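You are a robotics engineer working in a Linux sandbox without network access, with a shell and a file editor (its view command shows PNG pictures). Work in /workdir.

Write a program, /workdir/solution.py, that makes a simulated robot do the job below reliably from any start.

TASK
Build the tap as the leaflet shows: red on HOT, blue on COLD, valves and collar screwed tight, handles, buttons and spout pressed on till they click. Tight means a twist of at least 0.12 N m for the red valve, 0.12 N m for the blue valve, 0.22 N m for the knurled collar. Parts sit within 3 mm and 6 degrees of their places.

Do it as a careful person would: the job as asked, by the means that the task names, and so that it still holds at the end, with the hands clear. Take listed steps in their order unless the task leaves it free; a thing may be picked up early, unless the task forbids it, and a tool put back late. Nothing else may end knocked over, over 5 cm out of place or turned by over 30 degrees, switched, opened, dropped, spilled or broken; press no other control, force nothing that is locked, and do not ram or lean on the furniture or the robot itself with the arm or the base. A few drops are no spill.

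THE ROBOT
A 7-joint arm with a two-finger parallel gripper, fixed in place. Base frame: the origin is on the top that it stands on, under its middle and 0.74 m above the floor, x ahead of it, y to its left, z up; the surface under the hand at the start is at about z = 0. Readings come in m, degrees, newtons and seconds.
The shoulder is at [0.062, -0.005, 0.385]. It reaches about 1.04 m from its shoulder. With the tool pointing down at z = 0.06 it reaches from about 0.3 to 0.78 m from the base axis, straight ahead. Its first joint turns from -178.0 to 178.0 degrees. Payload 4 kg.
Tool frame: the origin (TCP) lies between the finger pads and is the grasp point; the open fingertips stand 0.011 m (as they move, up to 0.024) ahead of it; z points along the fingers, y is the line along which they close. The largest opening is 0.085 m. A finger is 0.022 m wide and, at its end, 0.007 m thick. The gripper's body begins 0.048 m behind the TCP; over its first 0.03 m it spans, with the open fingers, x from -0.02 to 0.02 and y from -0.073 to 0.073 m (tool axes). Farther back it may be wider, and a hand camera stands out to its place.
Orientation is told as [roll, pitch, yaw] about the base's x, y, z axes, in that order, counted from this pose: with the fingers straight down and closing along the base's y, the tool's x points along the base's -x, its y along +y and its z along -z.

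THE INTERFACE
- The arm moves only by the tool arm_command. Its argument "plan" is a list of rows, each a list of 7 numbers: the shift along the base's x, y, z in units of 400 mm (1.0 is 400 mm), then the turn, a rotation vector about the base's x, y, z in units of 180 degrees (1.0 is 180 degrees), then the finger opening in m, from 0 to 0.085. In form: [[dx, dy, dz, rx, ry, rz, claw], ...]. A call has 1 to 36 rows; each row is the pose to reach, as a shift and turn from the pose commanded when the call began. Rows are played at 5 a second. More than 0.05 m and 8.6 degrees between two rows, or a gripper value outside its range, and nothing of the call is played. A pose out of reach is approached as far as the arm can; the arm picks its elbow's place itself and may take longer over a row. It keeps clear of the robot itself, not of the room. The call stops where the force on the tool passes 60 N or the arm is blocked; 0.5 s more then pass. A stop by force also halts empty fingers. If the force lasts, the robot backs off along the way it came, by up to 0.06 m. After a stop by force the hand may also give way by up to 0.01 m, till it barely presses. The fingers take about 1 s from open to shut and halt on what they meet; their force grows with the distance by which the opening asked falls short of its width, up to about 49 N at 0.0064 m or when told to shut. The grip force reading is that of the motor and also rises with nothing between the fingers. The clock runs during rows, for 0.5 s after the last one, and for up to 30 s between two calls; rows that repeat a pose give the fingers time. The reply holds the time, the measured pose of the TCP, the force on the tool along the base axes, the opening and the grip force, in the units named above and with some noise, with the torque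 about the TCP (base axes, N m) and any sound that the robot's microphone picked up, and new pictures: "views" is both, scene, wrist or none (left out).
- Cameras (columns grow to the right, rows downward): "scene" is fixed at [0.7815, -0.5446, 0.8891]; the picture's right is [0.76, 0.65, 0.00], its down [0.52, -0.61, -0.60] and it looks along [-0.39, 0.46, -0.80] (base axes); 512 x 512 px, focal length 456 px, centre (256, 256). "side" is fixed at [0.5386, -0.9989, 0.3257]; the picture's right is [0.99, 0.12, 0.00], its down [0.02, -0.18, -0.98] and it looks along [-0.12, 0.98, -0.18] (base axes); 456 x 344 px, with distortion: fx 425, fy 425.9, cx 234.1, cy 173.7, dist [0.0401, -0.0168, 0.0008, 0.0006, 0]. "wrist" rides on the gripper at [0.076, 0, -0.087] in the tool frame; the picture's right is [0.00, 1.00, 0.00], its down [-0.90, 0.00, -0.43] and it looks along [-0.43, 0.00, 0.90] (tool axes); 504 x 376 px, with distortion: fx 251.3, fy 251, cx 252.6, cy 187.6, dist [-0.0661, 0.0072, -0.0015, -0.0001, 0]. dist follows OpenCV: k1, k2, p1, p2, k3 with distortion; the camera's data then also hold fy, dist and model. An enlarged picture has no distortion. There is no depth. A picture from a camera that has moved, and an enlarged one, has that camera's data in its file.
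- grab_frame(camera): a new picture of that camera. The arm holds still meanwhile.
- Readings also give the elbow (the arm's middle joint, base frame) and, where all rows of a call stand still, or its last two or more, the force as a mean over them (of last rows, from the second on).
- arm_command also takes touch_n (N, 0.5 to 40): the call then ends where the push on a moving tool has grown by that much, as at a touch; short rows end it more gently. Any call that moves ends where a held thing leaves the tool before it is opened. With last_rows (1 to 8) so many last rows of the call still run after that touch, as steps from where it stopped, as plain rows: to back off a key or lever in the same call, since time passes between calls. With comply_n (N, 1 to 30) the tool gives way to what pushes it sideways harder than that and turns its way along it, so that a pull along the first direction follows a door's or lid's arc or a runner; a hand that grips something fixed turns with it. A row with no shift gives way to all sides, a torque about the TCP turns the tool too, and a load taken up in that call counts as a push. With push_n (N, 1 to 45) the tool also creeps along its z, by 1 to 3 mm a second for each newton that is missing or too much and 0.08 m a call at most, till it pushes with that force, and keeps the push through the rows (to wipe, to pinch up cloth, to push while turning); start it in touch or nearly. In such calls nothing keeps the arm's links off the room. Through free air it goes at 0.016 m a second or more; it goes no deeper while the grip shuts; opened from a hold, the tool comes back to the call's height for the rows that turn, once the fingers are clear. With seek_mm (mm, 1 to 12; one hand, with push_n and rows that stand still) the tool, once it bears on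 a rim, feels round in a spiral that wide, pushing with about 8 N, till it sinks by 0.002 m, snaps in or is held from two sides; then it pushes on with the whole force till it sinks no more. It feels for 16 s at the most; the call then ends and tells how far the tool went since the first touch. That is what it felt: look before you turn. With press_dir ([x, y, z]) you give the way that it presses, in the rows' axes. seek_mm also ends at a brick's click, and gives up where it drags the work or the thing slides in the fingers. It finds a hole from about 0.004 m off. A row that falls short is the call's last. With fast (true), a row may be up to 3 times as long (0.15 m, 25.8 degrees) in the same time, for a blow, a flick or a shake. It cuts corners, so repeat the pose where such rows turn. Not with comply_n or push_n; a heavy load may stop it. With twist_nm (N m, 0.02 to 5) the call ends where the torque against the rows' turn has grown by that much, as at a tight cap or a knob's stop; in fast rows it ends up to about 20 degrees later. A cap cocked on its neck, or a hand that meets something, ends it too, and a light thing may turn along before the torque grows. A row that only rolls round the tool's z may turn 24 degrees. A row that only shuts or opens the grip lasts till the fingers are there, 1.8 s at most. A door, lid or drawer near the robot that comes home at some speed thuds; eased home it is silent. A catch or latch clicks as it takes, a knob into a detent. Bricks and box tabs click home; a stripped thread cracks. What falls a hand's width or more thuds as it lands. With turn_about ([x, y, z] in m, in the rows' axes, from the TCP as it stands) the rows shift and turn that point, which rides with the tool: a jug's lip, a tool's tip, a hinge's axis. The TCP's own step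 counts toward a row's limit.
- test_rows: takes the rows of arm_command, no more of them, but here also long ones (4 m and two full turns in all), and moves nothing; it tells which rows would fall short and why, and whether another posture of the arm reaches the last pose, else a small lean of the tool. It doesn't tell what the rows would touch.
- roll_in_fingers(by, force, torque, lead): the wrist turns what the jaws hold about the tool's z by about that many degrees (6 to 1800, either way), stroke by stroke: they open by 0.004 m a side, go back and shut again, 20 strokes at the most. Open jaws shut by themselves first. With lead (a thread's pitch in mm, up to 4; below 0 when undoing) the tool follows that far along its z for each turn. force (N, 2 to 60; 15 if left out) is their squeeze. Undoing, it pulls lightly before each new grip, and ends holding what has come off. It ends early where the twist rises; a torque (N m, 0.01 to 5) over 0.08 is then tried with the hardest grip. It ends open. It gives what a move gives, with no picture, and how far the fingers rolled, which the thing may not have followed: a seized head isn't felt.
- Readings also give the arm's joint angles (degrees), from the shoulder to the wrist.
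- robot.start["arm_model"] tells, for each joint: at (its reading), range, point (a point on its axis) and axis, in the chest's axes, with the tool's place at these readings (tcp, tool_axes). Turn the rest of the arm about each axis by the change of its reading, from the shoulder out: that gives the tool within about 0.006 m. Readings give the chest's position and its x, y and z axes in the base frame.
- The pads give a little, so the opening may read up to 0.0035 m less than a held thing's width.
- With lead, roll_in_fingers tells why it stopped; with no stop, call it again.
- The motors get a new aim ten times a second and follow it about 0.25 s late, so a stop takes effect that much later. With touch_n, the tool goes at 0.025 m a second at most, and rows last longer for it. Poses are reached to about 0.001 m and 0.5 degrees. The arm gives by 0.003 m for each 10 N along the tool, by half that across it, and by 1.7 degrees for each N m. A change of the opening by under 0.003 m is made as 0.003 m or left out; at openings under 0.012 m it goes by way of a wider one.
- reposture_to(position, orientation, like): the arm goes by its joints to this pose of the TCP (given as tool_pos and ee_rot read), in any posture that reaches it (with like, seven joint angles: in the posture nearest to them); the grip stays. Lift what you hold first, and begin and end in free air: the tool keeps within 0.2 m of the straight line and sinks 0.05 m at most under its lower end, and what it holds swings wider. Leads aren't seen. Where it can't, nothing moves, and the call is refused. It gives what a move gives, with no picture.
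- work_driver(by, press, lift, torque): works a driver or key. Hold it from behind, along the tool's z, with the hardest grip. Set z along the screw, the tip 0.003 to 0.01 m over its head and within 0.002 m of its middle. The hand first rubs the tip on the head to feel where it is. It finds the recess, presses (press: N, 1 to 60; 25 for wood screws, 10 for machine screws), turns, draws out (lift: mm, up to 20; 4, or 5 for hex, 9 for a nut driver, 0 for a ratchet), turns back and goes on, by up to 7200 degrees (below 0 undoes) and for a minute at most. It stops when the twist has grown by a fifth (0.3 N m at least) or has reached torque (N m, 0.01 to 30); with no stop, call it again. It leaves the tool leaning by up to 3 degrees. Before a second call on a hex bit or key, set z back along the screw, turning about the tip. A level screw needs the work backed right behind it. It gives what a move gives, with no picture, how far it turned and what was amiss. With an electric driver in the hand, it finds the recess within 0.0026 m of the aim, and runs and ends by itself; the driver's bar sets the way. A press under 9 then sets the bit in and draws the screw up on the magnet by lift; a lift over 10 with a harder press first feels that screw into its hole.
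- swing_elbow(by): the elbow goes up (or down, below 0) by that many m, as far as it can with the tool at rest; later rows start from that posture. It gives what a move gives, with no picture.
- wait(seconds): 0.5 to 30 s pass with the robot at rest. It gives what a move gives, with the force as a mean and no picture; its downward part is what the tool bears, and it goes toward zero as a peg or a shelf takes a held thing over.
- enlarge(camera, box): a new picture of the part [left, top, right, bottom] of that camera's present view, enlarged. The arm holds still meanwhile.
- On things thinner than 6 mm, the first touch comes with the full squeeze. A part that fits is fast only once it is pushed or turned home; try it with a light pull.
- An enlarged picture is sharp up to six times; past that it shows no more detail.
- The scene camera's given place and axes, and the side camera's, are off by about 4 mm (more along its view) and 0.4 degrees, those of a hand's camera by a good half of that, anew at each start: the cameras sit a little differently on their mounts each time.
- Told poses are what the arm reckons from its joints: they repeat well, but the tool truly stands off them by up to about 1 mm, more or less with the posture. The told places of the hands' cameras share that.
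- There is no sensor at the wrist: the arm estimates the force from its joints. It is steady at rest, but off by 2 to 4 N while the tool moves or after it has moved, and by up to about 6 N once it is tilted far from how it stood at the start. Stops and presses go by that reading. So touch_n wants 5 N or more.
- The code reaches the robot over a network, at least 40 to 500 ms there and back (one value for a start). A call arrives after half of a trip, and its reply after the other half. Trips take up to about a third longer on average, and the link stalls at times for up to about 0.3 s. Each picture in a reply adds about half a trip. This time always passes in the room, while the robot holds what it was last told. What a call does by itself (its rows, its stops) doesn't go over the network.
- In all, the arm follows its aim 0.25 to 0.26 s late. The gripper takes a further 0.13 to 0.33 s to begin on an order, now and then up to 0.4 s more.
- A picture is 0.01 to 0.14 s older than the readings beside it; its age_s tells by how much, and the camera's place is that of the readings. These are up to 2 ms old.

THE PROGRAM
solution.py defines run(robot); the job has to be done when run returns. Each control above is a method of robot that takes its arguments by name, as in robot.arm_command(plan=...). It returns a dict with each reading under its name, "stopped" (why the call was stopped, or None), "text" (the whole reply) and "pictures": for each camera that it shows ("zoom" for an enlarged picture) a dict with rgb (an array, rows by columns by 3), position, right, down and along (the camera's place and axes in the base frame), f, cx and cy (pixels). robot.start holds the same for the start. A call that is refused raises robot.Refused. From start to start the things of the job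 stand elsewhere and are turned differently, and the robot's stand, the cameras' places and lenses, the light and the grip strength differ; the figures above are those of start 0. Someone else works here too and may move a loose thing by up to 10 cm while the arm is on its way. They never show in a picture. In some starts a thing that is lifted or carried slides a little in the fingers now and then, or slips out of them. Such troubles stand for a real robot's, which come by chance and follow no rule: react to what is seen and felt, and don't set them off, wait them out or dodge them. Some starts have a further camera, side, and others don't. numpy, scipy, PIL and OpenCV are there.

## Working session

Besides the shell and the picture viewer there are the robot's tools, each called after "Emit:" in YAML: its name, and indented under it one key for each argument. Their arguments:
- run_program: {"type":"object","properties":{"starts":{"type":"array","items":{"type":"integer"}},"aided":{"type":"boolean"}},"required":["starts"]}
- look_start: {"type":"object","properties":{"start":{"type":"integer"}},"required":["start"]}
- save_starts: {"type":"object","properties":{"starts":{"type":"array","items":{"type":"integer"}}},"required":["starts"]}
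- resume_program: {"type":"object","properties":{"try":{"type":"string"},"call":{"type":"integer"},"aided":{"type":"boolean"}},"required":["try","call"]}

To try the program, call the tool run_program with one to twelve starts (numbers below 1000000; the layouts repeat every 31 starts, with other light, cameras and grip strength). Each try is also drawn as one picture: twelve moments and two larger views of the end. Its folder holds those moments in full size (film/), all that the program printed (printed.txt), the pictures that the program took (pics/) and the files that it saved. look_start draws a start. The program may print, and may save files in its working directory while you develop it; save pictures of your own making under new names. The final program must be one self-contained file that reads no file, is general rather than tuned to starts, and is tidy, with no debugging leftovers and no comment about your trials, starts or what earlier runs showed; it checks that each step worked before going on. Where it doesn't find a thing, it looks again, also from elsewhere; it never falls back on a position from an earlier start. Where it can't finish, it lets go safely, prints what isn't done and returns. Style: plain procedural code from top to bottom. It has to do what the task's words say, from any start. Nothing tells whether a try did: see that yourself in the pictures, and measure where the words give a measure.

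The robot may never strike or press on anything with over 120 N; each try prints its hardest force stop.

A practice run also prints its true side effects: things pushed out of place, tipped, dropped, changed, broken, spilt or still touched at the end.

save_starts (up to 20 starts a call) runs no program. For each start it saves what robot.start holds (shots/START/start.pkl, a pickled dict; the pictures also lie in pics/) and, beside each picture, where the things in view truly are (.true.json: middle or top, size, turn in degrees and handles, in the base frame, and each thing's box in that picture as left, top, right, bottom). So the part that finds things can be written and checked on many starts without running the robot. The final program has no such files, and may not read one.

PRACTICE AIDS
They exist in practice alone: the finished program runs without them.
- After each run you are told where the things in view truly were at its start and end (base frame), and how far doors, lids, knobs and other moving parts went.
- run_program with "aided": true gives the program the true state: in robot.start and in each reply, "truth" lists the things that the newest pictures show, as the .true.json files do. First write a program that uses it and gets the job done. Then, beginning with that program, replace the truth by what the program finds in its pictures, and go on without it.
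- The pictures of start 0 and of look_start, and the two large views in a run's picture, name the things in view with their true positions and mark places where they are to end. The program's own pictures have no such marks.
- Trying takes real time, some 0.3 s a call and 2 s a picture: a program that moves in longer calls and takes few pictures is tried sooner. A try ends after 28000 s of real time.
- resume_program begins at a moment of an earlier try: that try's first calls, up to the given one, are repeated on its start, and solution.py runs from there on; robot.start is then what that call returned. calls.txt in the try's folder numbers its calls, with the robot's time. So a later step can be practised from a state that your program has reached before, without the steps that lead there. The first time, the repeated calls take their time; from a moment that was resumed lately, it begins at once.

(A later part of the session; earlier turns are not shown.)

```bash
cd /workdir; cat src/e_look.py src/f_plan.py
```

```text
# ---------------------------------------------------------------- finding

LIKE_ENOUGH = 0.45


def new_camera(name, picture):
    pose = camera_pose(picture)
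    return SimpleNamespace(
        mount=inverse(now.tool) @ pose if name == 'wrist' else pose, fix=np.eye(4), grey=common_colour(picture['rgb']),
        lens=np.array([[picture['f'], 0, picture['cx']], [0, picture['f'], picture['cy']], [0, 0, 1]]),
        distortion=np.array(picture.get('dist', np.zeros(5))), size=np.array(picture['rgb'].shape[1::-1], float))


def look(name, point=None, window=0.0):
    """A new view through a camera: all of it, or a window of that height round a point."""
    camera = now.cameras[name]
    middle = half = camera.size / 2
    if point is not None:
        pose = (now.tool if name == 'wrist' else np.eye(4)) @ camera.mount @ camera.fix
        local = np.maximum(carry(inverse(pose), point), (-1, -1, 0.02))
        half = half * np.clip(window * camera.lens[0, 0] * norm(local) / local[2] ** 2 / camera.size[1], 1 / 6, 1)
        middle = cv2.projectPoints(local, np.zeros(3), np.zeros(3), camera.lens, camera.distortion)[0].ravel()
        middle = np.clip(middle, half, camera.size - half)
    box = np.clip([middle - half, middle + half], 0, camera.size).ravel()
    picture = now.robot.enlarge(camera=name, box=box.tolist())['pictures']['zoom']
    boxes = arm_boxes(now.joints, now.width)[:9 if name == 'wrist' else None] / MM
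    arm = placed(joined(*[block(*box.T, PLAIN) for box in boxes]), now.tool)
    view = new_view(picture, camera_pose(picture) @ camera.fix, camera.grey, arm)
    view.camera = name
    hide(view, arm, 2)
    return view


def other_meshes(*left_out):
    meshes = [placed(thing.rough, thing.pose) for thing in known_things(*left_out)]
    if now.held and all(now.held is not thing for thing in left_out):
        meshes.append(placed(now.held.rough, now.tool @ now.hold))
    return meshes


def on_table(points):
    if now.tap.pose is None:
        return norm(points) < 1.1
    return (abs(carry(inverse(now.tap.pose), points)[:, :2]) < (0.65, 0.42)).all(1)


def likeness(views, thing, pose, play, start, axes=np.eye(4)):
    """Fit a thing near that pose. Returns how like the pictures it is, from 0 to 1, and the fitted pose."""
    others = other_meshes(thing)
    pose, edges = fit(views, thing.mesh, pose, play, start, axes, others)
    return min(edges, colour_match(views[0], placed(thing.mesh, pose), others) + 0.15), pose


def examine(view, thing, poses, reach):
    """The best fit for a thing that rests within reach of one of these poses, and its likeness."""
    pose = best_match(view, thing, poses, thing.step / 2, reach)[1]
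    poses = [turn_about(centre_of(thing, pose), Z, yaw) @ pose for yaw in (0, -3, 3, -6, 6)]
    pose = best_match(view, thing, poses, thing.step / 3, 2 * thing.step)[1]
    tip = {'valve': 5, 'spout': 2, 'tap': 0.1, 'leaflet': 0.1}.get(thing.kind, 1.5)
    return likeness([view], thing, pose, [4 * MM, 4 * MM, 1.5 * MM, tip, tip, 4], thing.step)


def close_looks(view, thing, rests):
    """Close views of the likeliest places for a thing in a wide view, each with the poses to try there."""
    if thing.kind == 'leaflet':
        places = carry(now.tap.pose, [(x, y, 0) for x in (-0.2, 0, 0.2) for y in (0.2, 0.4)])
    else:
        places = blobs(view, thing.paint, centre_of(thing, rests[0])[2], thing.step, 0.8 * thing.reach, on_table)
    matches = best_first(best_match(view, thing, [shift(*place[:2], 0) @ rest for rest in rests], thing.step, thing.reach)
                         for place in places[:40])
    tried = [centre_of(other) for other in known_things() if other.size < 0.1]
    for score, pose in matches[:6]:
        centre = centre_of(thing, pose)
        if score > 0.2 and all(norm(centre - place) > 0.012 for place in tried):
            tried.append(centre)
            yield (look(view.camera, centre, thing.size + 0.025),
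                   [shift(*centre[:2], 0) @ rest for rest in rests] if thing.size < 0.1 else [pose])


def without_known(view, spared=()):
    for mesh in other_meshes():
        hide(view, mesh, 1, spared)
    return view


def find_in(camera, wanted):
    """Look for things in a camera's whole view, and make sure of each in a close view."""
    view = without_known(look(camera))
    for thing in wanted:
        facing = turn(Z, heading(now.tap.pose[:, 0]) if thing.kind == 'leaflet' else 0)
        for close, poses in close_looks(view, thing, [facing @ rest for rest in thing.rests]):
            score, pose = examine(close, thing, poses, 4 * thing.step)
            if score > LIKE_ENOUGH:
                thing.pose = pose
                hide(view, placed(thing.rough, pose), 1)
                break


def view_from_above(point, distance, earlier=()):
    """Take the wrist camera to where it has a free view down on a point, and another one than it had earlier."""
    mount, points, poses, costs = now.cameras['wrist'].mount, obstacles(), [], []
    for side, tilt in itertools.product(range(-180, 180, 30), (0, 15, 30, 45, 60)):
        tool = hand_pose(point, heading(point - SHOULDER) + side, tilt) @ shift(-carry(mount, distance * Z))
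        seen = carry(inverse(tool @ mount), points)
        blocked = ((norm(seen[:, :2]) < 0.02) & (seen[:, 2] < distance - 0.03)).any()
        alike = any(angle_between((tool @ mount)[:3, 2], point - view.pose[:3, 3]) < 32 for view in earlier)
        poses.append(tool)
        costs.append(abs(side) / 90 + 4 * blocked + 8 * alike)
    go_to_any(poses, costs)


def lookouts(hint=None):
    """Move the arm over more and more of the table, and name the cameras to look through meanwhile."""
    yield 'scene'
    places = [(carry(now.tap.pose, (x, y, 0)), 0.42) for y in (0.12, -0.2) for x in (0, -0.33, 0.33)]
    if hint is not None:
        places = sorted(places + [(hint * (1, 1, 0), 0.34)], key=lambda place: norm(place[0] - hint))
    for index, (place, distance) in enumerate(places):
        try:
            view_from_above(place, distance)
        except Mishap:
            continue
        yield from ('wrist', 'scene') if index % 2 == 0 else ('wrist',)


def find(wanted):
    for camera in lookouts():
        find_in(camera, [thing for thing in wanted if thing.pose is None])
        if all(thing.pose is not None for thing in wanted):
            break


def on_column(part, point):
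    """Whether a point is at or over the top of the column that a part goes on."""
    x, y, z = carry(inverse(now.tap.pose), point)
    return math.hypot(x - part.x, y) < 0.04 and z > 0.06


def within_column(part, pose):
    """Whether a pose would have a part lower on its column than it can get."""
    x, y, z = carry(inverse(now.tap.pose), centre_of(part, pose))
    return math.hypot(x - part.x, y) < 0.02 and z < part.home + middle_of(part.mesh)[2] - 5 * MM and part.kind != 'spout'


def refined(views, part, pose):
    """Likeness and pose of a part that is roughly in that pose in some views."""
    for degrees in (9, 6, 4):
        poses = [turn_about(centre_of(part, pose), axis, degrees) @ pose for axis in (0 * X, X, -X, Y, -Y, Z, -Z)]
        pose = search(views, part.rough, poses, part.step / 2, grid(part.step / 2, part.step, part.step))[0][1]
    return likeness(views, part, pose, [3 * MM] * 3 + [6] * 3, part.step)


def pin_down(part, point):
    """Measure from two sides a part that lies near a point in any way at all, if it is there."""
    part.pose, part.last_seen, views, reach = None, point, [], 0.015 + part.size / 4
    spread_fingers(0.085)
    poses = [shift(point) @ attitude for attitude in attitudes(part)]
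    for rise in (0, reach):
        view_from_above(point, 0.2 + part.size, views)
        view = look('wrist', point, part.size + 0.07)
        views.append(view if on_column(part, point) else without_known(view, (WOOD, PLAIN)))
        matches = search(views, part.rough, poses, part.step, grid(part.step, reach, rise))
        poses = [pose for _, pose in matches if not within_column(part, pose)][:50]
    fits = [(0, None)]
    while poses and len(fits) < 6:
        fits.append(refined(views, part, poses[0]))
        poses = [pose for pose in poses if angle_between(pose[:3, 2], poses[0][:3, 2]) > 25
                 or part.kind == 'spout' and angle_between(pose[:3, 0], poses[0][:3, 0]) > 25]
    score, pose = best_first(fits)[0]
    part.pose = pose if score > LIKE_ENOUGH else None


def find_again(part):
    """Look for a part that was dropped or moved; first on its column, if that is where it was last."""
    if part.last_seen is not None and on_column(part, part.last_seen):
        pin_down(part, carry(now.tap.pose @ shift(part.x, 0, part.landing), middle_of(part.mesh)))
    for camera in lookouts(part.last_seen) if part.pose is None else ():
        sightings = []
        for close, poses in close_looks(without_known(look(camera), (WOOD, PLAIN)), part, part.rests + part.tumbles):
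            sightings.append(best_match(without_known(close, (WOOD, PLAIN)), part, poses, part.step / 2, 4 * part.step))
            if sightings[-1][0] > 0.5:
                break
        for score, pose in best_first(sightings)[:2]:
            if score > 0.25 and part.pose is None:
                pin_down(part, centre_of(part, pose))
        if part.pose is not None:
            break
    if part.pose is None:
        raise Mishap('it was not found')


def find_tap():
    """Find the tap in the scene camera's view and tell its HOT side by the labels; the arm makes way if need be."""
    tap, labels = now.tap, labels_mesh()
    for side in (None, 0, -60, 60):
        if side is not None:
            move(lifted(now.tool, max(0.4 - now.tool[2, 3], 0)))
            swing(np.array([side, -5, 0, 95, 0, 90, 0]))
        tap.pose = None
        find_in('scene', [tap])
        if tap.pose is not None:
            view = look('scene', centre_of(tap), 0.3)
            ways = [tap.pose, tap.pose @ turn(Z, 180)]
            inks = [ink_share(view, placed(labels, pose), other_meshes()) for pose in ways]
            if max(inks) > 2 * min(inks) + 0.03:
                tap.pose = ways[np.argmax(inks)]
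                return
    tap.pose = None
    raise Mishap('the tap was not found')


def correct_camera(views, play, sway, start):
    """Fit the tap and the camera's mount together."""
    told = views[0].pose
    body = body_mesh(32) if views[0].camera == 'wrist' else now.tap.mesh
    now.tap.pose, edges = fit(views, body, now.tap.pose, play, start, others=other_meshes(now.tap), sway=sway)
    camera = now.cameras[views[0].camera]
    camera.fix = camera.fix @ inverse(told) @ views[0].pose
    return edges


def measure_tap():
    """Look at the tap from all round, to learn its place and how the cameras truly sit."""
    tap, views = now.tap, []
    tap.pose = shift(*tap.pose[:2, 3], 0) @ turn(Z, heading(tap.pose[:, 0]))
    set_fingers(0.085)
    outwards = heading(tap.pose[:3, 3] - SHOULDER)
    for side, tilt in ((-120, 0), (0, 0), (120, 0), (60, -30)):
        options = list(itertools.product((0, -20, 20, -40, 40), (0.16, 0.2, 0.25)))
        go_to_any([hand_pose(carry(tap.pose, (0, 0, 0.06)), outwards + side + more, tilt) @ shift(0, 0, 0.06 - height)
                   for more, height in options], [abs(more) / 10 + 30 * height for more, height in options])
        if not views:
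            tap.pose = best_match(look('wrist'), tap, [tap.pose], 1.5 * MM, 0.025)[1]
        views += [look('wrist', carry(tap.pose, (x, 0, 0.05)), 0.085) for x in (-0.09, 0, 0.09)]
    if correct_camera(views, [5 * MM, 5 * MM, 0.3 * MM, 0.03, 0.03, 1], [3 * MM] * 3 + [0.4] * 3, 3 * MM) < 0.3:
        raise Mishap('the tap does not look as it should')
    views = [look('scene', carry(tap.pose, (x, 0, 0.03)), 0.18) for x in (-0.07, 0.07)]
    correct_camera(views, [0] * 6, [6 * MM] * 3 + [0.4] * 3, 8 * MM)


def get_to_know_the_table():
    find_tap()
    find([now.leaflet])
    measure_tap()
    score, pose = examine(look('scene'), now.leaflet, [now.leaflet.pose], 0.03) if now.leaflet.pose is not None else (0, None)
    if score > LIKE_ENOUGH:
        now.leaflet.pose = pose
    order = ['spout', 'rack', 'handle', 'collar', 'shroud', 'valve', 'button', 'liner']
    wanted = sorted([thing for thing in now.things if thing.kind in order], key=lambda thing: order.index(thing.kind))
    find(wanted)
    if wanted[0].pose is not None:
        now.holder.pose = shift(*wanted[0].pose[:2, 3], 0) @ turn(Z, heading(wanted[0].pose[:, 0]))


# ---------------------------------------------------------------- choosing grips

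LIFT = 0.055


def grips(part, pose):
    """Ways to hold a part that rests in that pose: a cost, the tool's pose and the waist."""
    for place in part.waists:
        across = pose[:3, :3] @ place.across
        if abs(across[2]) > 0.4:
            continue
        down = unit(across[2] * across - Z)
        level = shift(carry(pose, place.centre))
        level[:3, :3] = np.c_[np.cross(across, down), across, down]
        for tilt in (0, 15, -15, 30, -30, 45, -45, 60):
            sine, cosine = abs(math.sin(math.radians(tilt))), math.cos(math.radians(tilt))
            half = min(22 * MM, place.depth / (sine + 1e-9)) / 2
            on_pad = (np.sign(tilt) * (half - 11 * MM), 0, fingertip(place.width) - (place.depth - half * sine) / cosine)
            leaning = turn(Y, tilt) @ shift(-np.array(on_pad))
            for aside, up in itertools.product((0, 4, -4, 7, -7), (0, 0.45)):
                tool = level @ shift(aside * MM, 0, -up * place.depth) @ leaning
                x, _, z = carry(inverse(tool) @ pose, place.bearing).T
                if np.minimum(11 * MM - abs(x), fingertip(place.width) - z).max() > 2.5 * MM:
                    yield place.cost + (aside / 4) ** 2 + 3 * up, tool, place


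def way_off(part, tool):
    """The direction in which the open hand leaves a part. A finger under the spout's arch cannot go straight up."""
    return -tool[:3, 2] if part.kind == 'spout' else Z


def tightness(gap):
    return 5 * (1 - gap / (8 * MM)) ** 2


def finger_room(tool, joints, width, rise, own, others, way=Z):
    """Cost of coming along a line to a pose between things and shutting the fingers there, and the best opening."""
    shut = arm_boxes(joints, width)
    most = clearance(tool, shut, others, 8 * MM) if headroom(tool, shut) > MM else 0
    points, best = np.concatenate([own, others]), (MM, None)
    for spare in (16 * MM, 10 * MM, 6 * MM):
        gap, boxes = min(most, spare / 2), arm_boxes(joints, width + spare)
        for distance in (0, 0.012, 0.03, rise):
            if gap > best[0]:
                gap = clearance(shift(distance * way) @ tool, boxes, points, gap)
        if gap > best[0]:
            best = (gap, width + spare)
    if best[1] and has_way_out(shift(rise * way) @ tool, joints, others):
        return tightness(best[0]), best[1]
    return math.inf, None


def stack_top(part):
    """Height of the column that a part goes on, with what is on it already."""
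    below = [other for other in now.parts if other.done and other.x == part.x]
    return max([0.07 if part.x else 0.082] + [other.home + other.mesh['faces'][..., 2].max() for other in below])


def seats(part):
    """The poses in which a part may come to rest on the tap, and how far over them it hovers first."""
    poses = [now.tap.pose @ shift(part.x, 0, part.landing) @ turn(Z, spin) for spin in part.spins]
    return poses, stack_top(part) + 0.03 - part.landing


def choose_put(part, hold, width, targets, rise, start, others):
    """The best of some poses to put a part in that is held in this way, and its cost."""
    def judge(option):
        target, tool, joints = option
        fall = np.clip(1.5 * MM - headroom(tool, arm_boxes(joints, width)), 0, 8 * MM)
        target, tool = lifted(target, fall), lifted(tool, fall)
        cost, opening = finger_room(tool, joints, width, rise, carry(target, part.points), others, way_off(part, tool))
        return cost + fall / (4 * MM), SimpleNamespace(target=target, joints=joints, opening=opening, rise=rise)

    options = []
    for target in targets:
        tool = target @ inverse(hold)
        cost, joints = awkwardness(tool, rise, start) if tool[2, 2] < -0.4 else (math.inf, None)
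        options.append((cost, (target, tool, joints)))
    return cheapest(options, judge, 1)


def choose_grip(part, pose, targets_for, others):
    """The best grip on a part in that pose that also lets it be put in one of the poses from targets_for."""
    def judge(option):
        tool, place, joints = option
        if clearance(tool, arm_boxes(joints, place.width + 3 * MM), own, MM) == 0:
            return math.inf, None
        cost, opening = finger_room(tool, joints, place.width, LIFT, own, others)
        hold = inverse(tool) @ pose
        if opening:
            cost += choose_put(part, hold, place.width, *targets_for(tool, place), joints, others)[0]
        return cost, SimpleNamespace(hold=hold, width=place.width, joints=joints, opening=opening)

    own, options = carry(pose, part.points), []
    for extra, tool, place in grips(part, pose):
        cost, joints = awkwardness(tool, LIFT, now.joints)
        options.append((cost + extra, (tool, place, joints)))
    return cheapest(options, judge, 1.5)[1]


def grip_for_seat(part, pose, others):
    on_tap, rise = seats(part)
    return choose_grip(part, pose, lambda _, place: (on_tap if norm(place.centre[:2]) < 5 * MM else [], rise), others)


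def can_grip(part, pose, others):
    return choose_grip(part, pose, lambda *_: ([pose], LIFT), others) is not None


def free_spots(part, others):
    """A few places on the table with room all round, in easy reach and away from its edges."""
    offsets = np.array(list(itertools.product(np.arange(-0.5, 0.51, 0.025), np.arange(-0.3, 0.2, 0.025), [0])))
    spots, others = carry(now.tap.pose, offsets) * (1, 1, 0), others[::3]
    room = np.array([(norm(others[:, :2] - spot[:2]) - 0.7 * np.minimum(others[:, 2], 0.15)).min() for spot in spots])
    costs = (5 * abs(norm((spots - SHOULDER)[:, :2]) - 0.52) + norm(spots - centre_of(part)) + 2 * norm(offsets)
             + 10 * np.maximum(0.2 - spots[:, 0], 0) + 60 * np.maximum(0.035 + part.size / 2 - room, 0))
    for _ in range(3):
        spot = spots[np.argmin(costs)]
        costs[norm(spots - spot) < 0.1] = math.inf
        yield spot


def table_poses(part, pose, spot, across=X, tilt=None):
    """Poses at a spot in which to put a part down: as it lies in that pose, or tipped about the fingers' line."""
    change = 0 if tilt is None else angle_between(pose[:3, 2], Z) - tilt
    for way in (1, -1):
        attitude = turn(across, way * change) @ shift(-pose[:3, 3]) @ pose
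        if tilt is None or abs(angle_between(attitude[:3, 2], Z) - tilt) < 12:
            first = resting(part.solid, attitude, 0)
            return [shift(spot) @ turn(Z, yaw) @ first for yaw in ROUND]
    return []


def plan_pick(part):
    """A grip that takes a part to the tap or else to a free spot, where it lies more upright or can be gripped better."""
    def righted(tool, _=None):
        return table_poses(part, part.pose, spot, tool[:3, 1], 0 if tilt < 105 else tilt - 103), LIFT

    others, tilt = obstacles(part), angle_between(part.pose[:3, 2], Z)
    grip, part.detour = grip_for_seat(part, part.pose, others), []
    if grip or not can_grip(part, part.pose, others):
        return grip
    for spot in free_spots(part, others):
        grip = part.kind not in ('valve', 'spout') and choose_grip(part, part.pose, righted, others)
        if grip:
            part.detour = righted(part.pose @ inverse(grip.hold))[0]
            return grip
        poses = table_poses(part, part.pose, spot)
        part.detour = [pose for pose in poses[::2] if grip_for_seat(part, pose, others)] or poses
        grip = choose_grip(part, part.pose, lambda *_: (part.detour, LIFT), others)
        if grip:
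            return grip
    return None


def slides_for(part, others):
    """Shifts over the table by which a part runs into nothing, with costs: best is where it can then be gripped."""
    own, tree = carry(part.pose, part.points)[::4], KDTree(others)
    for slide in np.concatenate([0.05 * circle(16), 0.1 * circle(16)]):
        rooms = [tree.query(own + share * slide)[0].min() for share in (0, 0.05, 0.1, 0.2, 0.4, 0.6, 0.8, 1)]
        if min(rooms) > min(rooms[0] - MM, 5 * MM):
            pose = shift(slide) @ part.pose
            yield (10 * norm(centre_of(part, pose) - centre_of(now.tap)) + 20 * norm(slide) - 300 * min(rooms[-1], 0.04)
                   + (0 if can_grip(part, pose, others) else 20)), slide


def plan_drag(part):
    """Where to set the shut fingertips on a part, in which posture, and how to draw it to where it has more room."""
    def judge(option):
        tool, joints, slide = option
        start, end = lifted(tool, LIFT), shift(slide) @ tool
        way = [start, lifted(tool, 0.02), lifted(tool, -3 * MM), shift(slide / 2) @ tool, end, lifted(end, LIFT)]
        boxes = arm_boxes(joints, 0)
        if headroom(tool, boxes) < 8 * MM or not all(map(postures, way)):
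            return math.inf, None
        gap = min(clearance(pose, boxes, others, 8 * MM) for pose in way)
        return tightness(gap) if gap > MM and has_way_out(start, joints, others) else math.inf, option

    own, others, options = carry(part.pose, part.points), obstacles(part), []
    top, slides = own[own[:, 2] > own[:, 2].max() - 2 * MM].mean(0), list(slides_for(part, others))
    for side, tilt, spin in itertools.product(ROUND, (0, 20, 40, 55), (0, 90, 180, 270)):
        tool = hand_pose(top, side, tilt) @ turn(Z, spin)
        tool = tool @ shift(*np.sign(tool[2, :2].round(2)) * (11 * MM, 7 * MM), -fingertip(0))
        cost, joints = awkwardness(tool, LIFT, now.joints)
        options += [(cost + more, (tool, joints, slide)) for more, slide in slides]
    return cheapest(options, judge)[1]
```

```bash
cd /workdir; cat src/g_job.py src/h_run.py
```

```text
# ---------------------------------------------------------------- handling a part

def with_letter(view, part, pose):
    """A button's pose with x along its letter's right; other parts keep theirs."""
    if part.kind != 'button':
        return pose
    degrees, sureness = letter_turn(view, pose, part.paint)
    return pose @ turn(Z, wrapped(degrees, 360 / len(part.spins))) if sureness > 0.5 else pose


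def lose(part, reason):
    part.last_seen, part.pose = now.tool[:3, 3] if now.held else centre_of(part), None
    now.held = None
    raise Mishap(reason)


def look_again(part):
    """Measure a loose part from close by."""
    view = look('wrist', centre_of(part), part.size + 0.04)
    score, pose = examine(view, part, [part.pose], 0.012)
    if score < LIKE_ENOUGH:
        lose(part, 'it is not where it was')
    part.pose = with_letter(view, part, pose)


def reach_down(tool):
    move(tool, step=0.005, touch_n=12)
    if miss(tool) > 3 * MM:
        move(lifted(tool, LIFT))
        raise Mishap('the fingers met something on the way down')


def drag_clear(part):
    """Draw a part that has no room for the fingers away from what stands round it."""
    tool, joints, slide = plan_drag(part) or (None, None, None)
    if tool is None:
        lose(part, 'there is no room to grip it')
    set_fingers(0)
    travel(lifted(tool, LIFT), joints)
    settle(lifted(tool, 0.01))
    move(lifted(tool, -6 * MM), step=2 * MM, touch_n=6)
    move(lifted(now.aim, -2.5 * MM))
    move(shift(slide) @ now.aim, step=4 * MM, touch_n=20)
    move(lifted(now.aim, LIFT), step=0.02)
    pin_down(part, centre_of(part) + slide)


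def pick_up(part):
    for _ in range(4):
        grip, planned = plan_pick(part), part.pose
        if not grip:
            return drag_clear(part)
        spread_fingers(grip.opening)
        travel(lifted(part.pose @ inverse(grip.hold), LIFT), grip.joints)
        look_again(part)
        if part.kind == 'button':
            grip.hold = grip.hold @ turn(Z, heading((inverse(planned) @ part.pose)[:, 0]))
        tool, others = part.pose @ inverse(grip.hold), obstacles(part)
        targets = (part.detour, LIFT) if part.detour else seats(part)
        opening = finger_room(tool, now.joints, grip.width, LIFT, carry(part.pose, part.points), others)[1]
        if (opening and miss(lifted(tool, LIFT)) < 0.012
                and choose_put(part, grip.hold, grip.width, *targets, now.joints, others)[1]):
            break
    else:
        raise Mishap('no grip suits it')
    set_fingers(opening)
    settle(lifted(tool, 0.03))
    reach_down(tool)
    set_fingers(0)
    if not -5 * MM < now.width - grip.width < 2.5 * MM:
        set_fingers(opening)
        move(lifted(tool, LIFT))
        raise Mishap('the fingers did not close on it')
    now.held, now.hold, now.held_width, now.tries, now.clicked = part, inverse(now.tool) @ part.pose, now.width, 0, False
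    now.hold[1, 3] = grip.hold[1, 3]
    move(lifted(tool, LIFT), step=0.02)


def check_hold(part):
    if now.width < 3 * MM:
        lose(part, 'it slipped out of the fingers')


def measure_hold(part, more_views=()):
    """See how the part truly sits between the fingers. Returns whether it could be made out."""
    check_hold(part)
    expected, others = now.tool @ now.hold, other_meshes(part)
    views = [look('wrist', centre_of(part, expected), part.size + 0.02), *more_views]
    pose, edges = fit(views, part.mesh, expected, [2 * MM, 0.3 * MM, MM, 1, 2, 1], 2 * MM, now.tool, others)
    if edges < 0.6:
        pads = carry(now.tool, (0, 0, fingertip(now.width) - 8 * MM))
        turned_poses = [turn_about(pads, now.tool[:3, 1], degrees) @ expected for degrees in range(-40, 41, 5)]
        slides = grid(1.5 * MM, 0.014)[:, [0, 2, 1]] @ now.tool[:3, :3].T
        slid = search(views[:1], part.rough, turned_poses, part.step / 2, slides)[0][1]
        slid, found = fit(views, part.mesh, slid, [3 * MM, 0.3 * MM, 3 * MM, 1, 6, 2], 2 * MM, now.tool, others)
        pose, edges = (slid, found) if found > edges + 0.03 else (pose, edges)
    if edges > 0.35:
        now.hold = inverse(now.tool) @ with_letter(views[0], part, pose)
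    return edges > 0.35


def column_in(view, part):
    """The tap's pose, corrected by where this view shows the column that a part goes on."""
    below = [other for other in now.parts if other.done and other.x == part.x]
    stack = joined(column_mesh(part.x / MM, 32), *[placed(other.mesh, inverse(now.tap.pose) @ other.pose) for other in below])
    pose, edges = fit([view], stack, now.tap.pose, [MM, MM, 0.1 * MM, 0, 0, 0], 1.5 * MM, others=other_meshes(now.tap, *below))
    return pose if edges > 0.3 else now.tap.pose


def let_go(part, opening, rise):
    """Ease off, open the fingers and lift the hand."""
    ease_off()
    part.pose, now.held = now.tool @ now.hold, None
    set_fingers(opening)
    move(shift(rise * way_off(part, now.aim)) @ now.aim, step=0.02)


def put_on_table(part):
    """Put the held part down on a free spot: as planned, else upright, else as it lay."""
    def choices():
        yield part.detour
        for spot in free_spots(part, others):
            if part.kind not in ('valve', 'spout'):
                yield table_poses(part, now.tool @ now.hold, spot, now.tool[:3, 1], 0)
            yield table_poses(part, part.pose, spot)

    check_hold(part)
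    others = obstacles()
    puts = (choose_put(part, now.hold, now.held_width, targets, LIFT, now.joints, others)[1] for targets in choices())
    put = next(filter(None, puts), None)
    if not put:
        raise Mishap('there is no room to put it down')
    travel(lifted(put.target, LIFT) @ inverse(now.hold), put.joints)
    measure_hold(part)
    tool = put.target @ inverse(now.hold)
    move(lifted(tool, 0.015))
    move(lifted(tool, -4 * MM), step=2 * MM, touch_n=6)
    check_hold(part)
    let_go(part, put.opening, LIFT)
    part.last_seen, part.pose = centre_of(part), None


def press_home(deep_enough=-math.inf):
    """Push harder and harder on what the hand bears on, till it clicks or the hand is that low."""
    for force in (30, 45, 45, None):
        if force:
            push_down(force)
        else:
            move(lifted(now.aim, -3 * MM), step=MM, touch_n=12)
        if now.clicked or now.tool[2, 3] < deep_enough:
            return True
    return False


def line_up(part, put):
    """Hover over the column till the wrist camera shows the part right above it. Returns the tool's pose to go to."""
    travel(lifted(put.target, put.rise) @ inverse(now.hold), put.joints)
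    for _ in range(3):
        view = look('wrist', carry(now.tap.pose, (part.x, 0, stack_top(part) - 0.005)), 0.085)
        if not measure_hold(part, [view]):
            raise Mishap('it cannot be made out between the fingers')
        target = column_in(view, part) @ inverse(now.tap.pose) @ put.target
        tool = target @ inverse(now.hold)
        put.opening = finger_room(tool, now.joints, now.held_width, put.rise, carry(target, part.points), obstacles(),
                                  way_off(part, tool))[1]
        if miss(lifted(tool, put.rise)) > 0.02 or not put.opening:
            break
        if miss(lifted(tool, put.rise)) < 4 * MM:
            return tool
        move(lifted(tool, put.rise))
    raise Mishap('it sits differently in the fingers')


def put_on_tap(part, put):
    """Lower the held part on to its column. A button is only set down, for it must click with one even push."""
    tool = line_up(part, put)
    settle(lifted(tool, put.rise - 0.026))
    move(lifted(tool, 0.5 * MM if part.kind == 'button' else -3 * MM), step=2 * MM, touch_n=10)
    check_hold(part)
    if now.tool[2, 3] - tool[2, 3] > 2.5 * MM:
        push_down(12, seek_mm=4)
    if now.tool[2, 3] - tool[2, 3] > 2.5 * MM:
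        move(lifted(tool, put.rise), step=0.02)
        raise Mishap('it does not go on')
    if part.kind == 'spout':
        press_home()
    let_go(part, put.opening, max(put.rise, 0.045))


def deliver(part):
    """Take the held part to the tap or, where this grip will not do, to the table."""
    check_hold(part)
    now.tries += 1
    put = choose_put(part, now.hold, now.held_width, *seats(part), now.joints, obstacles())[1]
    if put and now.tries <= 3 and not part.detour:
        put_on_tap(part, put)
    else:
        put_on_table(part)
        pin_down(part, part.last_seen)


def stand_over(part, turned_by=0):
    """Bring the open hand upright over a part on the tap."""
    spread_fingers(max(now.opening, 0.05))
    above = carry(now.tap.pose, (part.x, 0, carry(part.pose, part.points)[:, 2].max() + 0.05))
    turns = np.arange(-180, 180, 15)
    go_to_any([hand_pose(above, heading(now.tool[:, 0]) + turned_by + more) for more in turns], abs(turns) / 100)


def inspect(part):
    """Measure how a part sits on its column."""
    view = look('wrist', centre_of(part) - 0.01 * Z, part.size + 0.05)
    tap = column_in(view, part)
    score, pose = best_first(likeness([view], part, lifted(part.pose, rise), [MM, MM, 2 * MM, 2, 2, 5], 2 * MM)
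                             for rise in (0, 3 * MM, -3 * MM))[0]
    if score > LIKE_ENOUGH:
        part.pose = now.tap.pose @ inverse(tap) @ with_letter(view, part, pose)
    return score > LIKE_ENOUGH


def sits(part, height):
    """Whether a part stands on its column, rightly turned and no higher than that."""
    if part.pose is None or now.held:
        return False
    pose = inverse(now.tap.pose @ shift(part.x, 0, 0)) @ part.pose
    twist = abs(wrapped(heading(pose[:, 0]), 360 / len(part.spins))) if part.spins is not ROUND else 0
    return (norm(pose[:2, 3]) < 2.5 * MM and part.home - 6 * MM < pose[2, 3] < height
            and angle_between(pose[:3, 2], Z) < 6 and twist < 4)


def seen_to_sit(part, height):
    """Look at a part on the tap, and in doubt from other sides too."""
    seen = False
    for turned_by in (0, 60, 60):
        stand_over(part, turned_by)
        if inspect(part):
            seen = True
            if sits(part, height):
                return True
    if not seen:
        lose(part, 'it is not on its column')
    return False


def screw_tight(part):
    width, tips, torque = (0.0277, 23 * MM, 0.35) if part.kind == 'valve' else (0.043, 10 * MM, 0.45)
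    set_fingers(width + 0.016)
    tool = hand_pose(carry(now.tap.pose, (part.x, 0, 0)), heading(now.aim[:, 0]))
    tool[2, 3] = part.pose[2, 3] + tips + fingertip(width)
    settle(lifted(tool, 0.025))
    reach_down(tool)
    stops = 0
    for _ in range(8):
        command('roll_in_fingers', by=90 if stops else 720, force=30, torque=torque, lead=1.5)
        now.opening = now.width
        stops = stops + 1 if 'twist' in (now.stop or '') else 0
        if stops == 2:
            break
    part.pose = lifted(part.pose, now.tool[2, 3] - tool[2, 3])
    move(lifted(now.aim, 0.06))
    return stops == 2


def press_on(part):
    """Press on a part with the fingertips. The liner is home without a click."""
    opening = 0.021 if part.kind == 'liner' else 0
    set_fingers(opening)
    top = part.home + part.mesh['faces'][..., 2].max()
    tool = hand_pose(carry(now.tap.pose, (part.x, 0, top + fingertip(opening))), heading(now.aim[:, 0]))
    settle(lifted(tool, part.landing - part.home + 0.005))
    home = press_home(tool[2, 3] + 1.5 * MM if part.kind == 'liner' else -math.inf)
    part.pose = lifted(part.pose, now.tap.pose[2, 3] + part.home + now.tool[2, 3] - tool[2, 3] - part.pose[2, 3])
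    move(lifted(now.aim, 0.06))
    return home


def fasten(part):
    """Returns whether the part was felt or heard to be fast."""
    if part.kind in ('valve', 'collar'):
        return screw_tight(part)
    if part.kind in ('handle', 'button', 'liner'):
        return press_on(part)
    return part.kind == 'shroud' or now.clicked


def fetch(part):
    """Pick a part up and put it on the tap, or first on a better spot."""
    if not now.held:
        pick_up(part)
    if now.held:
        deliver(part)


def install(part):
    """Do one step of the leaflet, trying again after each mishap."""
    mishaps, now.repeats = [], 0
    for _ in range(24):
        if now.repeats > 7:
            break
        try:
            if part.pose is None:
                back_off()
                spread_fingers(0.085)
                find_again(part)
            if not sits(part, part.landing + 3 * MM) or part.kind == 'spout' and not now.clicked:
                fetch(part)
            if part.pose is None or not on_column(part, carry(part.pose, 0.03 * Z)):
                continue
            if not seen_to_sit(part, part.landing + 3 * MM):
                raise Mishap('it does not sit right')
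            if not fasten(part) or not seen_to_sit(part, part.home + 2.8 * MM):
                raise Mishap('it is not home')
            spin = heading((inverse(now.tap.pose) @ part.pose)[:, 0])
            part.pose, part.done = now.tap.pose @ shift(part.x, 0, part.home) @ turn(Z, spin), True
            return
        except Mishap as mishap:
            print(f'{part.name}: {mishap}')
            now.repeats = mishaps.count(str(mishap))
            mishaps.append(str(mishap))


# ---------------------------------------------------------------- the job

def begin(robot):
    now.robot, now.clicked, now.held, now.hold, now.opening = robot, False, None, None, 0.085
    take_readings(robot.start)
    now.aim, now.aim_weight, now.repeats, now.dice = now.tool, 2, 0, np.random.default_rng(0)
    now.cameras = {name: new_camera(name, robot.start['pictures'][name]) for name in ('scene', 'wrist')}
    now.tap, now.leaflet, now.rack, now.holder = new_fixtures()
    now.parts = new_parts()
    now.things = [now.tap, now.leaflet, now.rack, now.holder, *now.parts]


def build():
    for part in now.parts:
        install(part)
        if not part.done:
            break


def withdraw():
    """Set down what is still held and take the hand up and away."""
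    if now.held:
        try:
            put_on_table(now.held)
        except Mishap:
            if now.held:
                move(lifted(now.aim, -now.tool[2, 3]), step=0.01, touch_n=6)
                let_go(now.held, now.width + 0.016, LIFT)
    back_off()


def run(robot):
    begin(robot)
    for stage in (get_to_know_the_table, build, withdraw):
        try:
            if stage is not build or now.tap.pose is not None:
                stage()
        except Mishap as mishap:
            print(mishap)
    missing = [part.name for part in now.parts if not part.done]
    print('Not done: ' + ', '.join(missing) if missing else 'The tap is built.')
```

```bash
cd /workdir; pkill -f dev/sim.py; sed -n 100,135p src/b_see.py; cat dev/mk.sh dev/hooks.py dev/sum.sh dev/seg.sh
```

```text
            return pose, 0.0
        for _ in range(4):
            pivot = carry(pose, middle)
            matrix, target, found = np.eye(12), -moved, []
            for view, points, normals in outlines:
                points = carry(pose, points)
                uv, local = pixels(view, points), carry(inverse(view.pose), points)
                width = max(blur * view.f / local[:, 2].mean(), 1.0)
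                offsets, weights = edge_offsets(view, uv, normals, width)
                seen = np.c_[normals * view.f, -((uv - view.centre) * normals).sum(1)] / local[:, 2:]
                push = seen @ view.pose[:3, :3].T
                rows = np.c_[push @ axes[:3, :3], np.cross(points - pivot, push) @ axes[:3, :3],
                             -seen, -np.cross(local, seen)] * scale / width
                matrix = matrix + 0.1 * (rows.T * weights) @ rows
                target = target + 0.1 * (rows.T * weights) @ offsets / width
                found.append(weights)
            step = np.linalg.solve(matrix, target)
            moved = moved + step
            slide, spin, camera_slide, camera_spin = (step * scale).reshape(4, 3)
            pose = shift(axes[:3, :3] @ slide) @ turn_about(pivot, axes[:3, :3] @ spin, 180 / math.pi) @ pose
            for view in views:
                view.pose = view.pose @ shift(camera_slide) @ turn(camera_spin, 180 / math.pi)
    return pose, float(np.concatenate(found).mean())


def new_view(picture, pose, grey, arm):
    tensor = gradient_tensor(picture['rgb'])
    grain = max(1.5, 2.5 * math.sqrt(np.percentile(norm(tensor), 30)))
    return SimpleNamespace(rgb=picture['rgb'], pose=pose, f=picture['f'], tensor=tensor, grain=grain, grey=grey,
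                           centre=np.array([picture['cx'], picture['cy']], float), arm=arm, layers={},
                           clear=np.ones(tensor.shape[:2], np.float32))


def common_colour(rgb):
    return np.median(np.log(rgb[rgb.max(2) > 70] + 12.0), axis=0)

#!/bin/bash
cd /workdir; cat src/*.py dev/hooks.py "$@" > solution.py; python -m py_compile solution.py && wc -l solution.py


# ======== development hooks
import time as _time, pickle as _pickle, os as _os
from PIL import Image as _Image
np.set_printoptions(precision=4, suppress=True, linewidth=200)
_D = SimpleNamespace(t0=_time.time(), c0=_time.process_time(), sim=0.0, n=0, calls=0, save=True)
def log(*a):
    with open('log.txt', 'a') as f:
        _print('[%4d c%-3d r%-4d cpu%-3d]' % (_D.sim, _D.calls, _time.time() - _D.t0, _time.process_time() - _D.c0), *a, file=f)
_print = print
def print(*a):
    log('PRINT', *a); _print(*a, flush=True)
def _p(pose):
    if now.tap.pose is not None: pose = inverse(now.tap.pose) @ pose
    return '(%.1f %.1f %.1f | yaw %.1f tilt %.1f)' % (*(pose[:3, 3] / MM), heading(pose[:, 0]), angle_between(pose[:3, 2], Z))
def _overlay(view, mesh, others, tag):
    im = np.ascontiguousarray(view.rgb).copy()
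    pts, n = contour(view, mesh, 4, joined(view.arm, *others))
    if len(pts):
        uv = pixels(view, pts); o, w = edge_offsets(view, uv, n, 1.0)
        for (u, v), ww in zip(uv, w):
            cv2.circle(im, (int((u - .5) * 16), int((v - .5) * 16)), 8, (0, 255, 0) if ww > 0.4 else (255, 0, 255), -1, cv2.LINE_AA, 4)
    cv2.putText(im, tag, (4, 14), 0, 0.45, (0, 0, 0), 3); cv2.putText(im, tag, (4, 14), 0, 0.45, (255, 255, 0), 1)
    _D.n += 1
    _Image.fromarray(im).save('fit_%03d.jpg' % _D.n, quality=88)
def _wrap(name, after=None, before=None):
    f = globals().get(name)
    if f is None: return
    def g(*a, **k):
        if before: before(*a, **k)
        r = f(*a, **k)
        if after: after(r, *a, **k)
        return r
    globals()[name] = g
def _cmd(_, control, aim=None, **k):
    r = _D.reply; _D.sim = r['time']; _D.calls += 1
    extra = {a: b for a, b in k.items() if a not in ('plan', 'position', 'orientation', 'like')}
    notes = [l for l in r['text'].split('\n') if l.split(':')[0] not in ('time', 'tool_pos', 'ee_rot', 'force', 'ft_torque', 'gripper_width', 'finger_force', 'joint angles', 'elbow', 'chest position', 'chest axes', 'mean force') and not l.startswith('joints allow')]
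    log('   .', control[:5], len(k.get('plan', [])), _p(now.tool @ turn(X, 180)), 'w%.1f' % (now.width / MM), 'F', now.force, 'J', np.round(now.joints).astype(int), extra or '', '>> ' + ' | '.join(notes) if notes else '')
_wrap('command', _cmd)
_wrap('take_readings', None, lambda r: setattr(_D, 'reply', r))
def _look(r, *a, **k):
    _D.calls += 1; r.number = _D.calls
    if r.camera == 'wrist':
        m = inverse(now.cameras['wrist'].mount @ now.cameras['wrist'].fix) @ inverse(now.tool) @ r.pose
        log('      look', np.round(m[:3, 3] / MM, 1), np.round(turn_between(np.eye(4), m), 2))
_wrap('look', _look)
def _fit(r, views, mesh, pose, play, start=0, axes=None, others=(), sway=None):
    if _D.save:
        for v in views: _overlay(v, placed(mesh, r[0]), others, 'c%d e%.2f' % (v.number, r[1]))
    d = inverse(pose) @ r[0]
    log('      fit #%d c%d edges %.2f moved' % (_D.n, views[0].number, r[1]), np.round((carry(r[0], middle_of(mesh)) - carry(pose, middle_of(mesh))) / MM, 1), np.round(turn_between(pose, r[0]), 1))
_wrap('fit', _fit)
_wrap('likeness', lambda r, views, thing, *a, **k: log('    like', views[0].camera, thing.name, '%.2f' % r[0], _p(r[1])))
_wrap('ink_share', lambda r, *a: log('    ink %.3f' % r))
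_wrap('letter_turn', lambda r, *a: log('    letter', r))
_wrap('correct_camera', lambda r, views, *a: log('  camera', views[0].camera, now.cameras[views[0].camera].fix[:3, 3] / MM, turn_between(np.eye(4), now.cameras[views[0].camera].fix), 'tap', now.tap.pose[:3, 3], heading(now.tap.pose[:, 0]), now.tap.pose[:3, 2]))
_wrap('find_in', lambda r, camera, wanted, *a: log('  find_in', camera, 'missing:', [t.name for t in wanted if t.pose is None]))
def _known(*a):
    for t in now.things:
        log('  KNOWN', t.name, None if t.pose is None else (centre_of(t), round(heading(t.pose[:, 0]), 1), _p(t.pose)))
_wrap('get_to_know_the_table', _known)
def _dump(tag):
    _pickle.dump({k: v for k, v in vars(now).items() if k != 'robot'}, open('state_%s_c%d.pkl' % (tag, _D.calls), 'wb'))

_wrap('install', lambda r, part: log('=== end', part.name, part.done), lambda part: (_dump('%02d' % [p.name for p in now.parts].index(part.name)), log('=== install', part.name)))
def _grip(r, part):
    if not r: return log('  plan', part.name, 'NO GRIP')
    t = part.pose @ inverse(r.hold)
    log('  plan', part.name, 'tool', _p(t @ turn(X, 180)), 'camup %.2f' % t[2, 0], 'width', r.width, 'open', r.opening, 'J', np.round(r.joints), 'detour' if part.detour else '')
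_wrap('plan_pick', _grip)
_wrap('measure_hold', lambda r, *a: log('  hold', np.round(now.hold[:3, 3] / MM, 1), np.round(now.hold[:3, 2], 3)), lambda *a: log('  hold before', np.round(now.hold[:3, 3] / MM, 1), np.round(now.hold[:3, 2], 3)))
_wrap('inspect', lambda r, part: log('  INSPECT', part.name, _p(part.pose)))
_wrap('let_go', None, lambda part, *a: log('  LETGO', part.name, _p(now.tool @ now.hold)))
_wrap('fasten', lambda r, part: log('  FASTEN', part.name, r, _p(part.pose)))
def _resume(robot, path):
    now.robot = _Proxy(robot)
    fresh = {t.name: t for t in (*new_fixtures(), *new_parts())}
    vars(now).update(_pickle.load(open(path, 'rb'))); now.repeats = 0; now.dice = np.random.default_rng(0)
    for t in now.things:
        for k, v in vars(fresh[t.name]).items():
            if k not in ('pose', 'done', 'last_seen', 'detour'): setattr(t, k, v)
    take_readings(robot.start) if 'tool_pos' in robot.start else None
    now.aim, now.aim_weight = now.tool, 0
class _Proxy:
    def __init__(s, robot): s.r = robot
    def __getattr__(s, n):
        if n == 'reposture_to':
            def h(**k):
                try: return s.r.reposture_to(**k)
                except s.r.Refused as e:
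                    log('   REFUSED', np.round(k['like']), e); raise
            return h
        if n != 'enlarge': return getattr(s.r, n)
        def g(**k):
            r = s.r.enlarge(**k); _D.sim = r.get('time', _D.sim)
            part = getattr(_D, 'part', None)
            if part is not None and now.tap.pose is not None:
                for t in r.get('truth', []):
                    if part.kind in t['name'] and (part.paint not in (RED, BLUE) or part.name.split()[0] in t['name']) and not (part.kind == 'valve' and 'shroud' in t['name']) and not (part.kind == 'spout' and 'liner' in t['name']):
                        line = 'TRUE %s %s yaw %d tilt %s' % (t['name'], np.round(carry(inverse(now.tap.pose), t['centre']) / MM, 1), round(t['yaw'] - heading(now.tap.pose[:, 0])), t['tilt'])
                        if line != getattr(_D, 'true', ''): log('      ' + line)
                        _D.true = line
            return r
        return g
def _begin(r, robot): now.robot = _Proxy(robot)
_wrap('begin', _begin)
_wrap('install', None, lambda part: setattr(_D, 'part', part))
_wrap('run', lambda r, robot: (_dump('end'), print('real', int(_time.time() - _D.t0))))
def _pin0(part, point):
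    _dump('pin'); log('  PIN', part.name, np.round(carry(inverse(now.tap.pose), point) / MM))
def _pin1(r, part, point):
    log('  PINNED', part.name, None if part.pose is None else (np.round(carry(inverse(now.tap.pose), centre_of(part)) / MM, 1), _p(part.pose)), getattr(_D, 'true', ''))
_wrap('pin_down', _pin1, _pin0)
_wrap('find_again', None, lambda part: (_dump('lost'), log('  FIND AGAIN', part.name)))
_wrap('best_route', lambda r, *a: log('    route', r and len(r[1]), a[-1]))
_wrap('best_match', lambda r, view, thing, poses, step, reach: log('      match', thing.name, '%.2f' % r[0], _p(r[1])) if thing.last_seen is not None and abs(reach - 4 * thing.step) < 1e-9 and step < thing.step else None)
#!/bin/bash
# short view of a run's log
f=$(ls -d /workdir/runs/$1*|head -1)/log.txt
grep -E "=== install|plan |PRINT|INSPECT|FASTEN|LETGO|REFUSED|heard|left the tool|PINNED|FIND AGAIN|DROP" $f | sed -E 's/ r[0-9]+ +cpu[0-9]+ *//; s/ +/ /g' | cut -c1-${2:-170}
#!/bin/bash
# seg.sh RUN from to : log lines between calls
f=$(ls -d /workdir/runs/$1*|head -1)/log.txt
awk -v a=$2 -v b=$3 '{match($0,/ c[0-9]+/); c=substr($0,RSTART+2,RLENGTH-2)+0; if(c>=a&&c<=b)print}' $f | grep -v "   look " | sed -E 's/ r[0-9]+ +cpu[0-9]+ *//; s/ +/ /g; s/stopped in row/row/; s/the force on the tool changed by as much as.*/TOUCH/' | cut -c1-${4:-190}
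```

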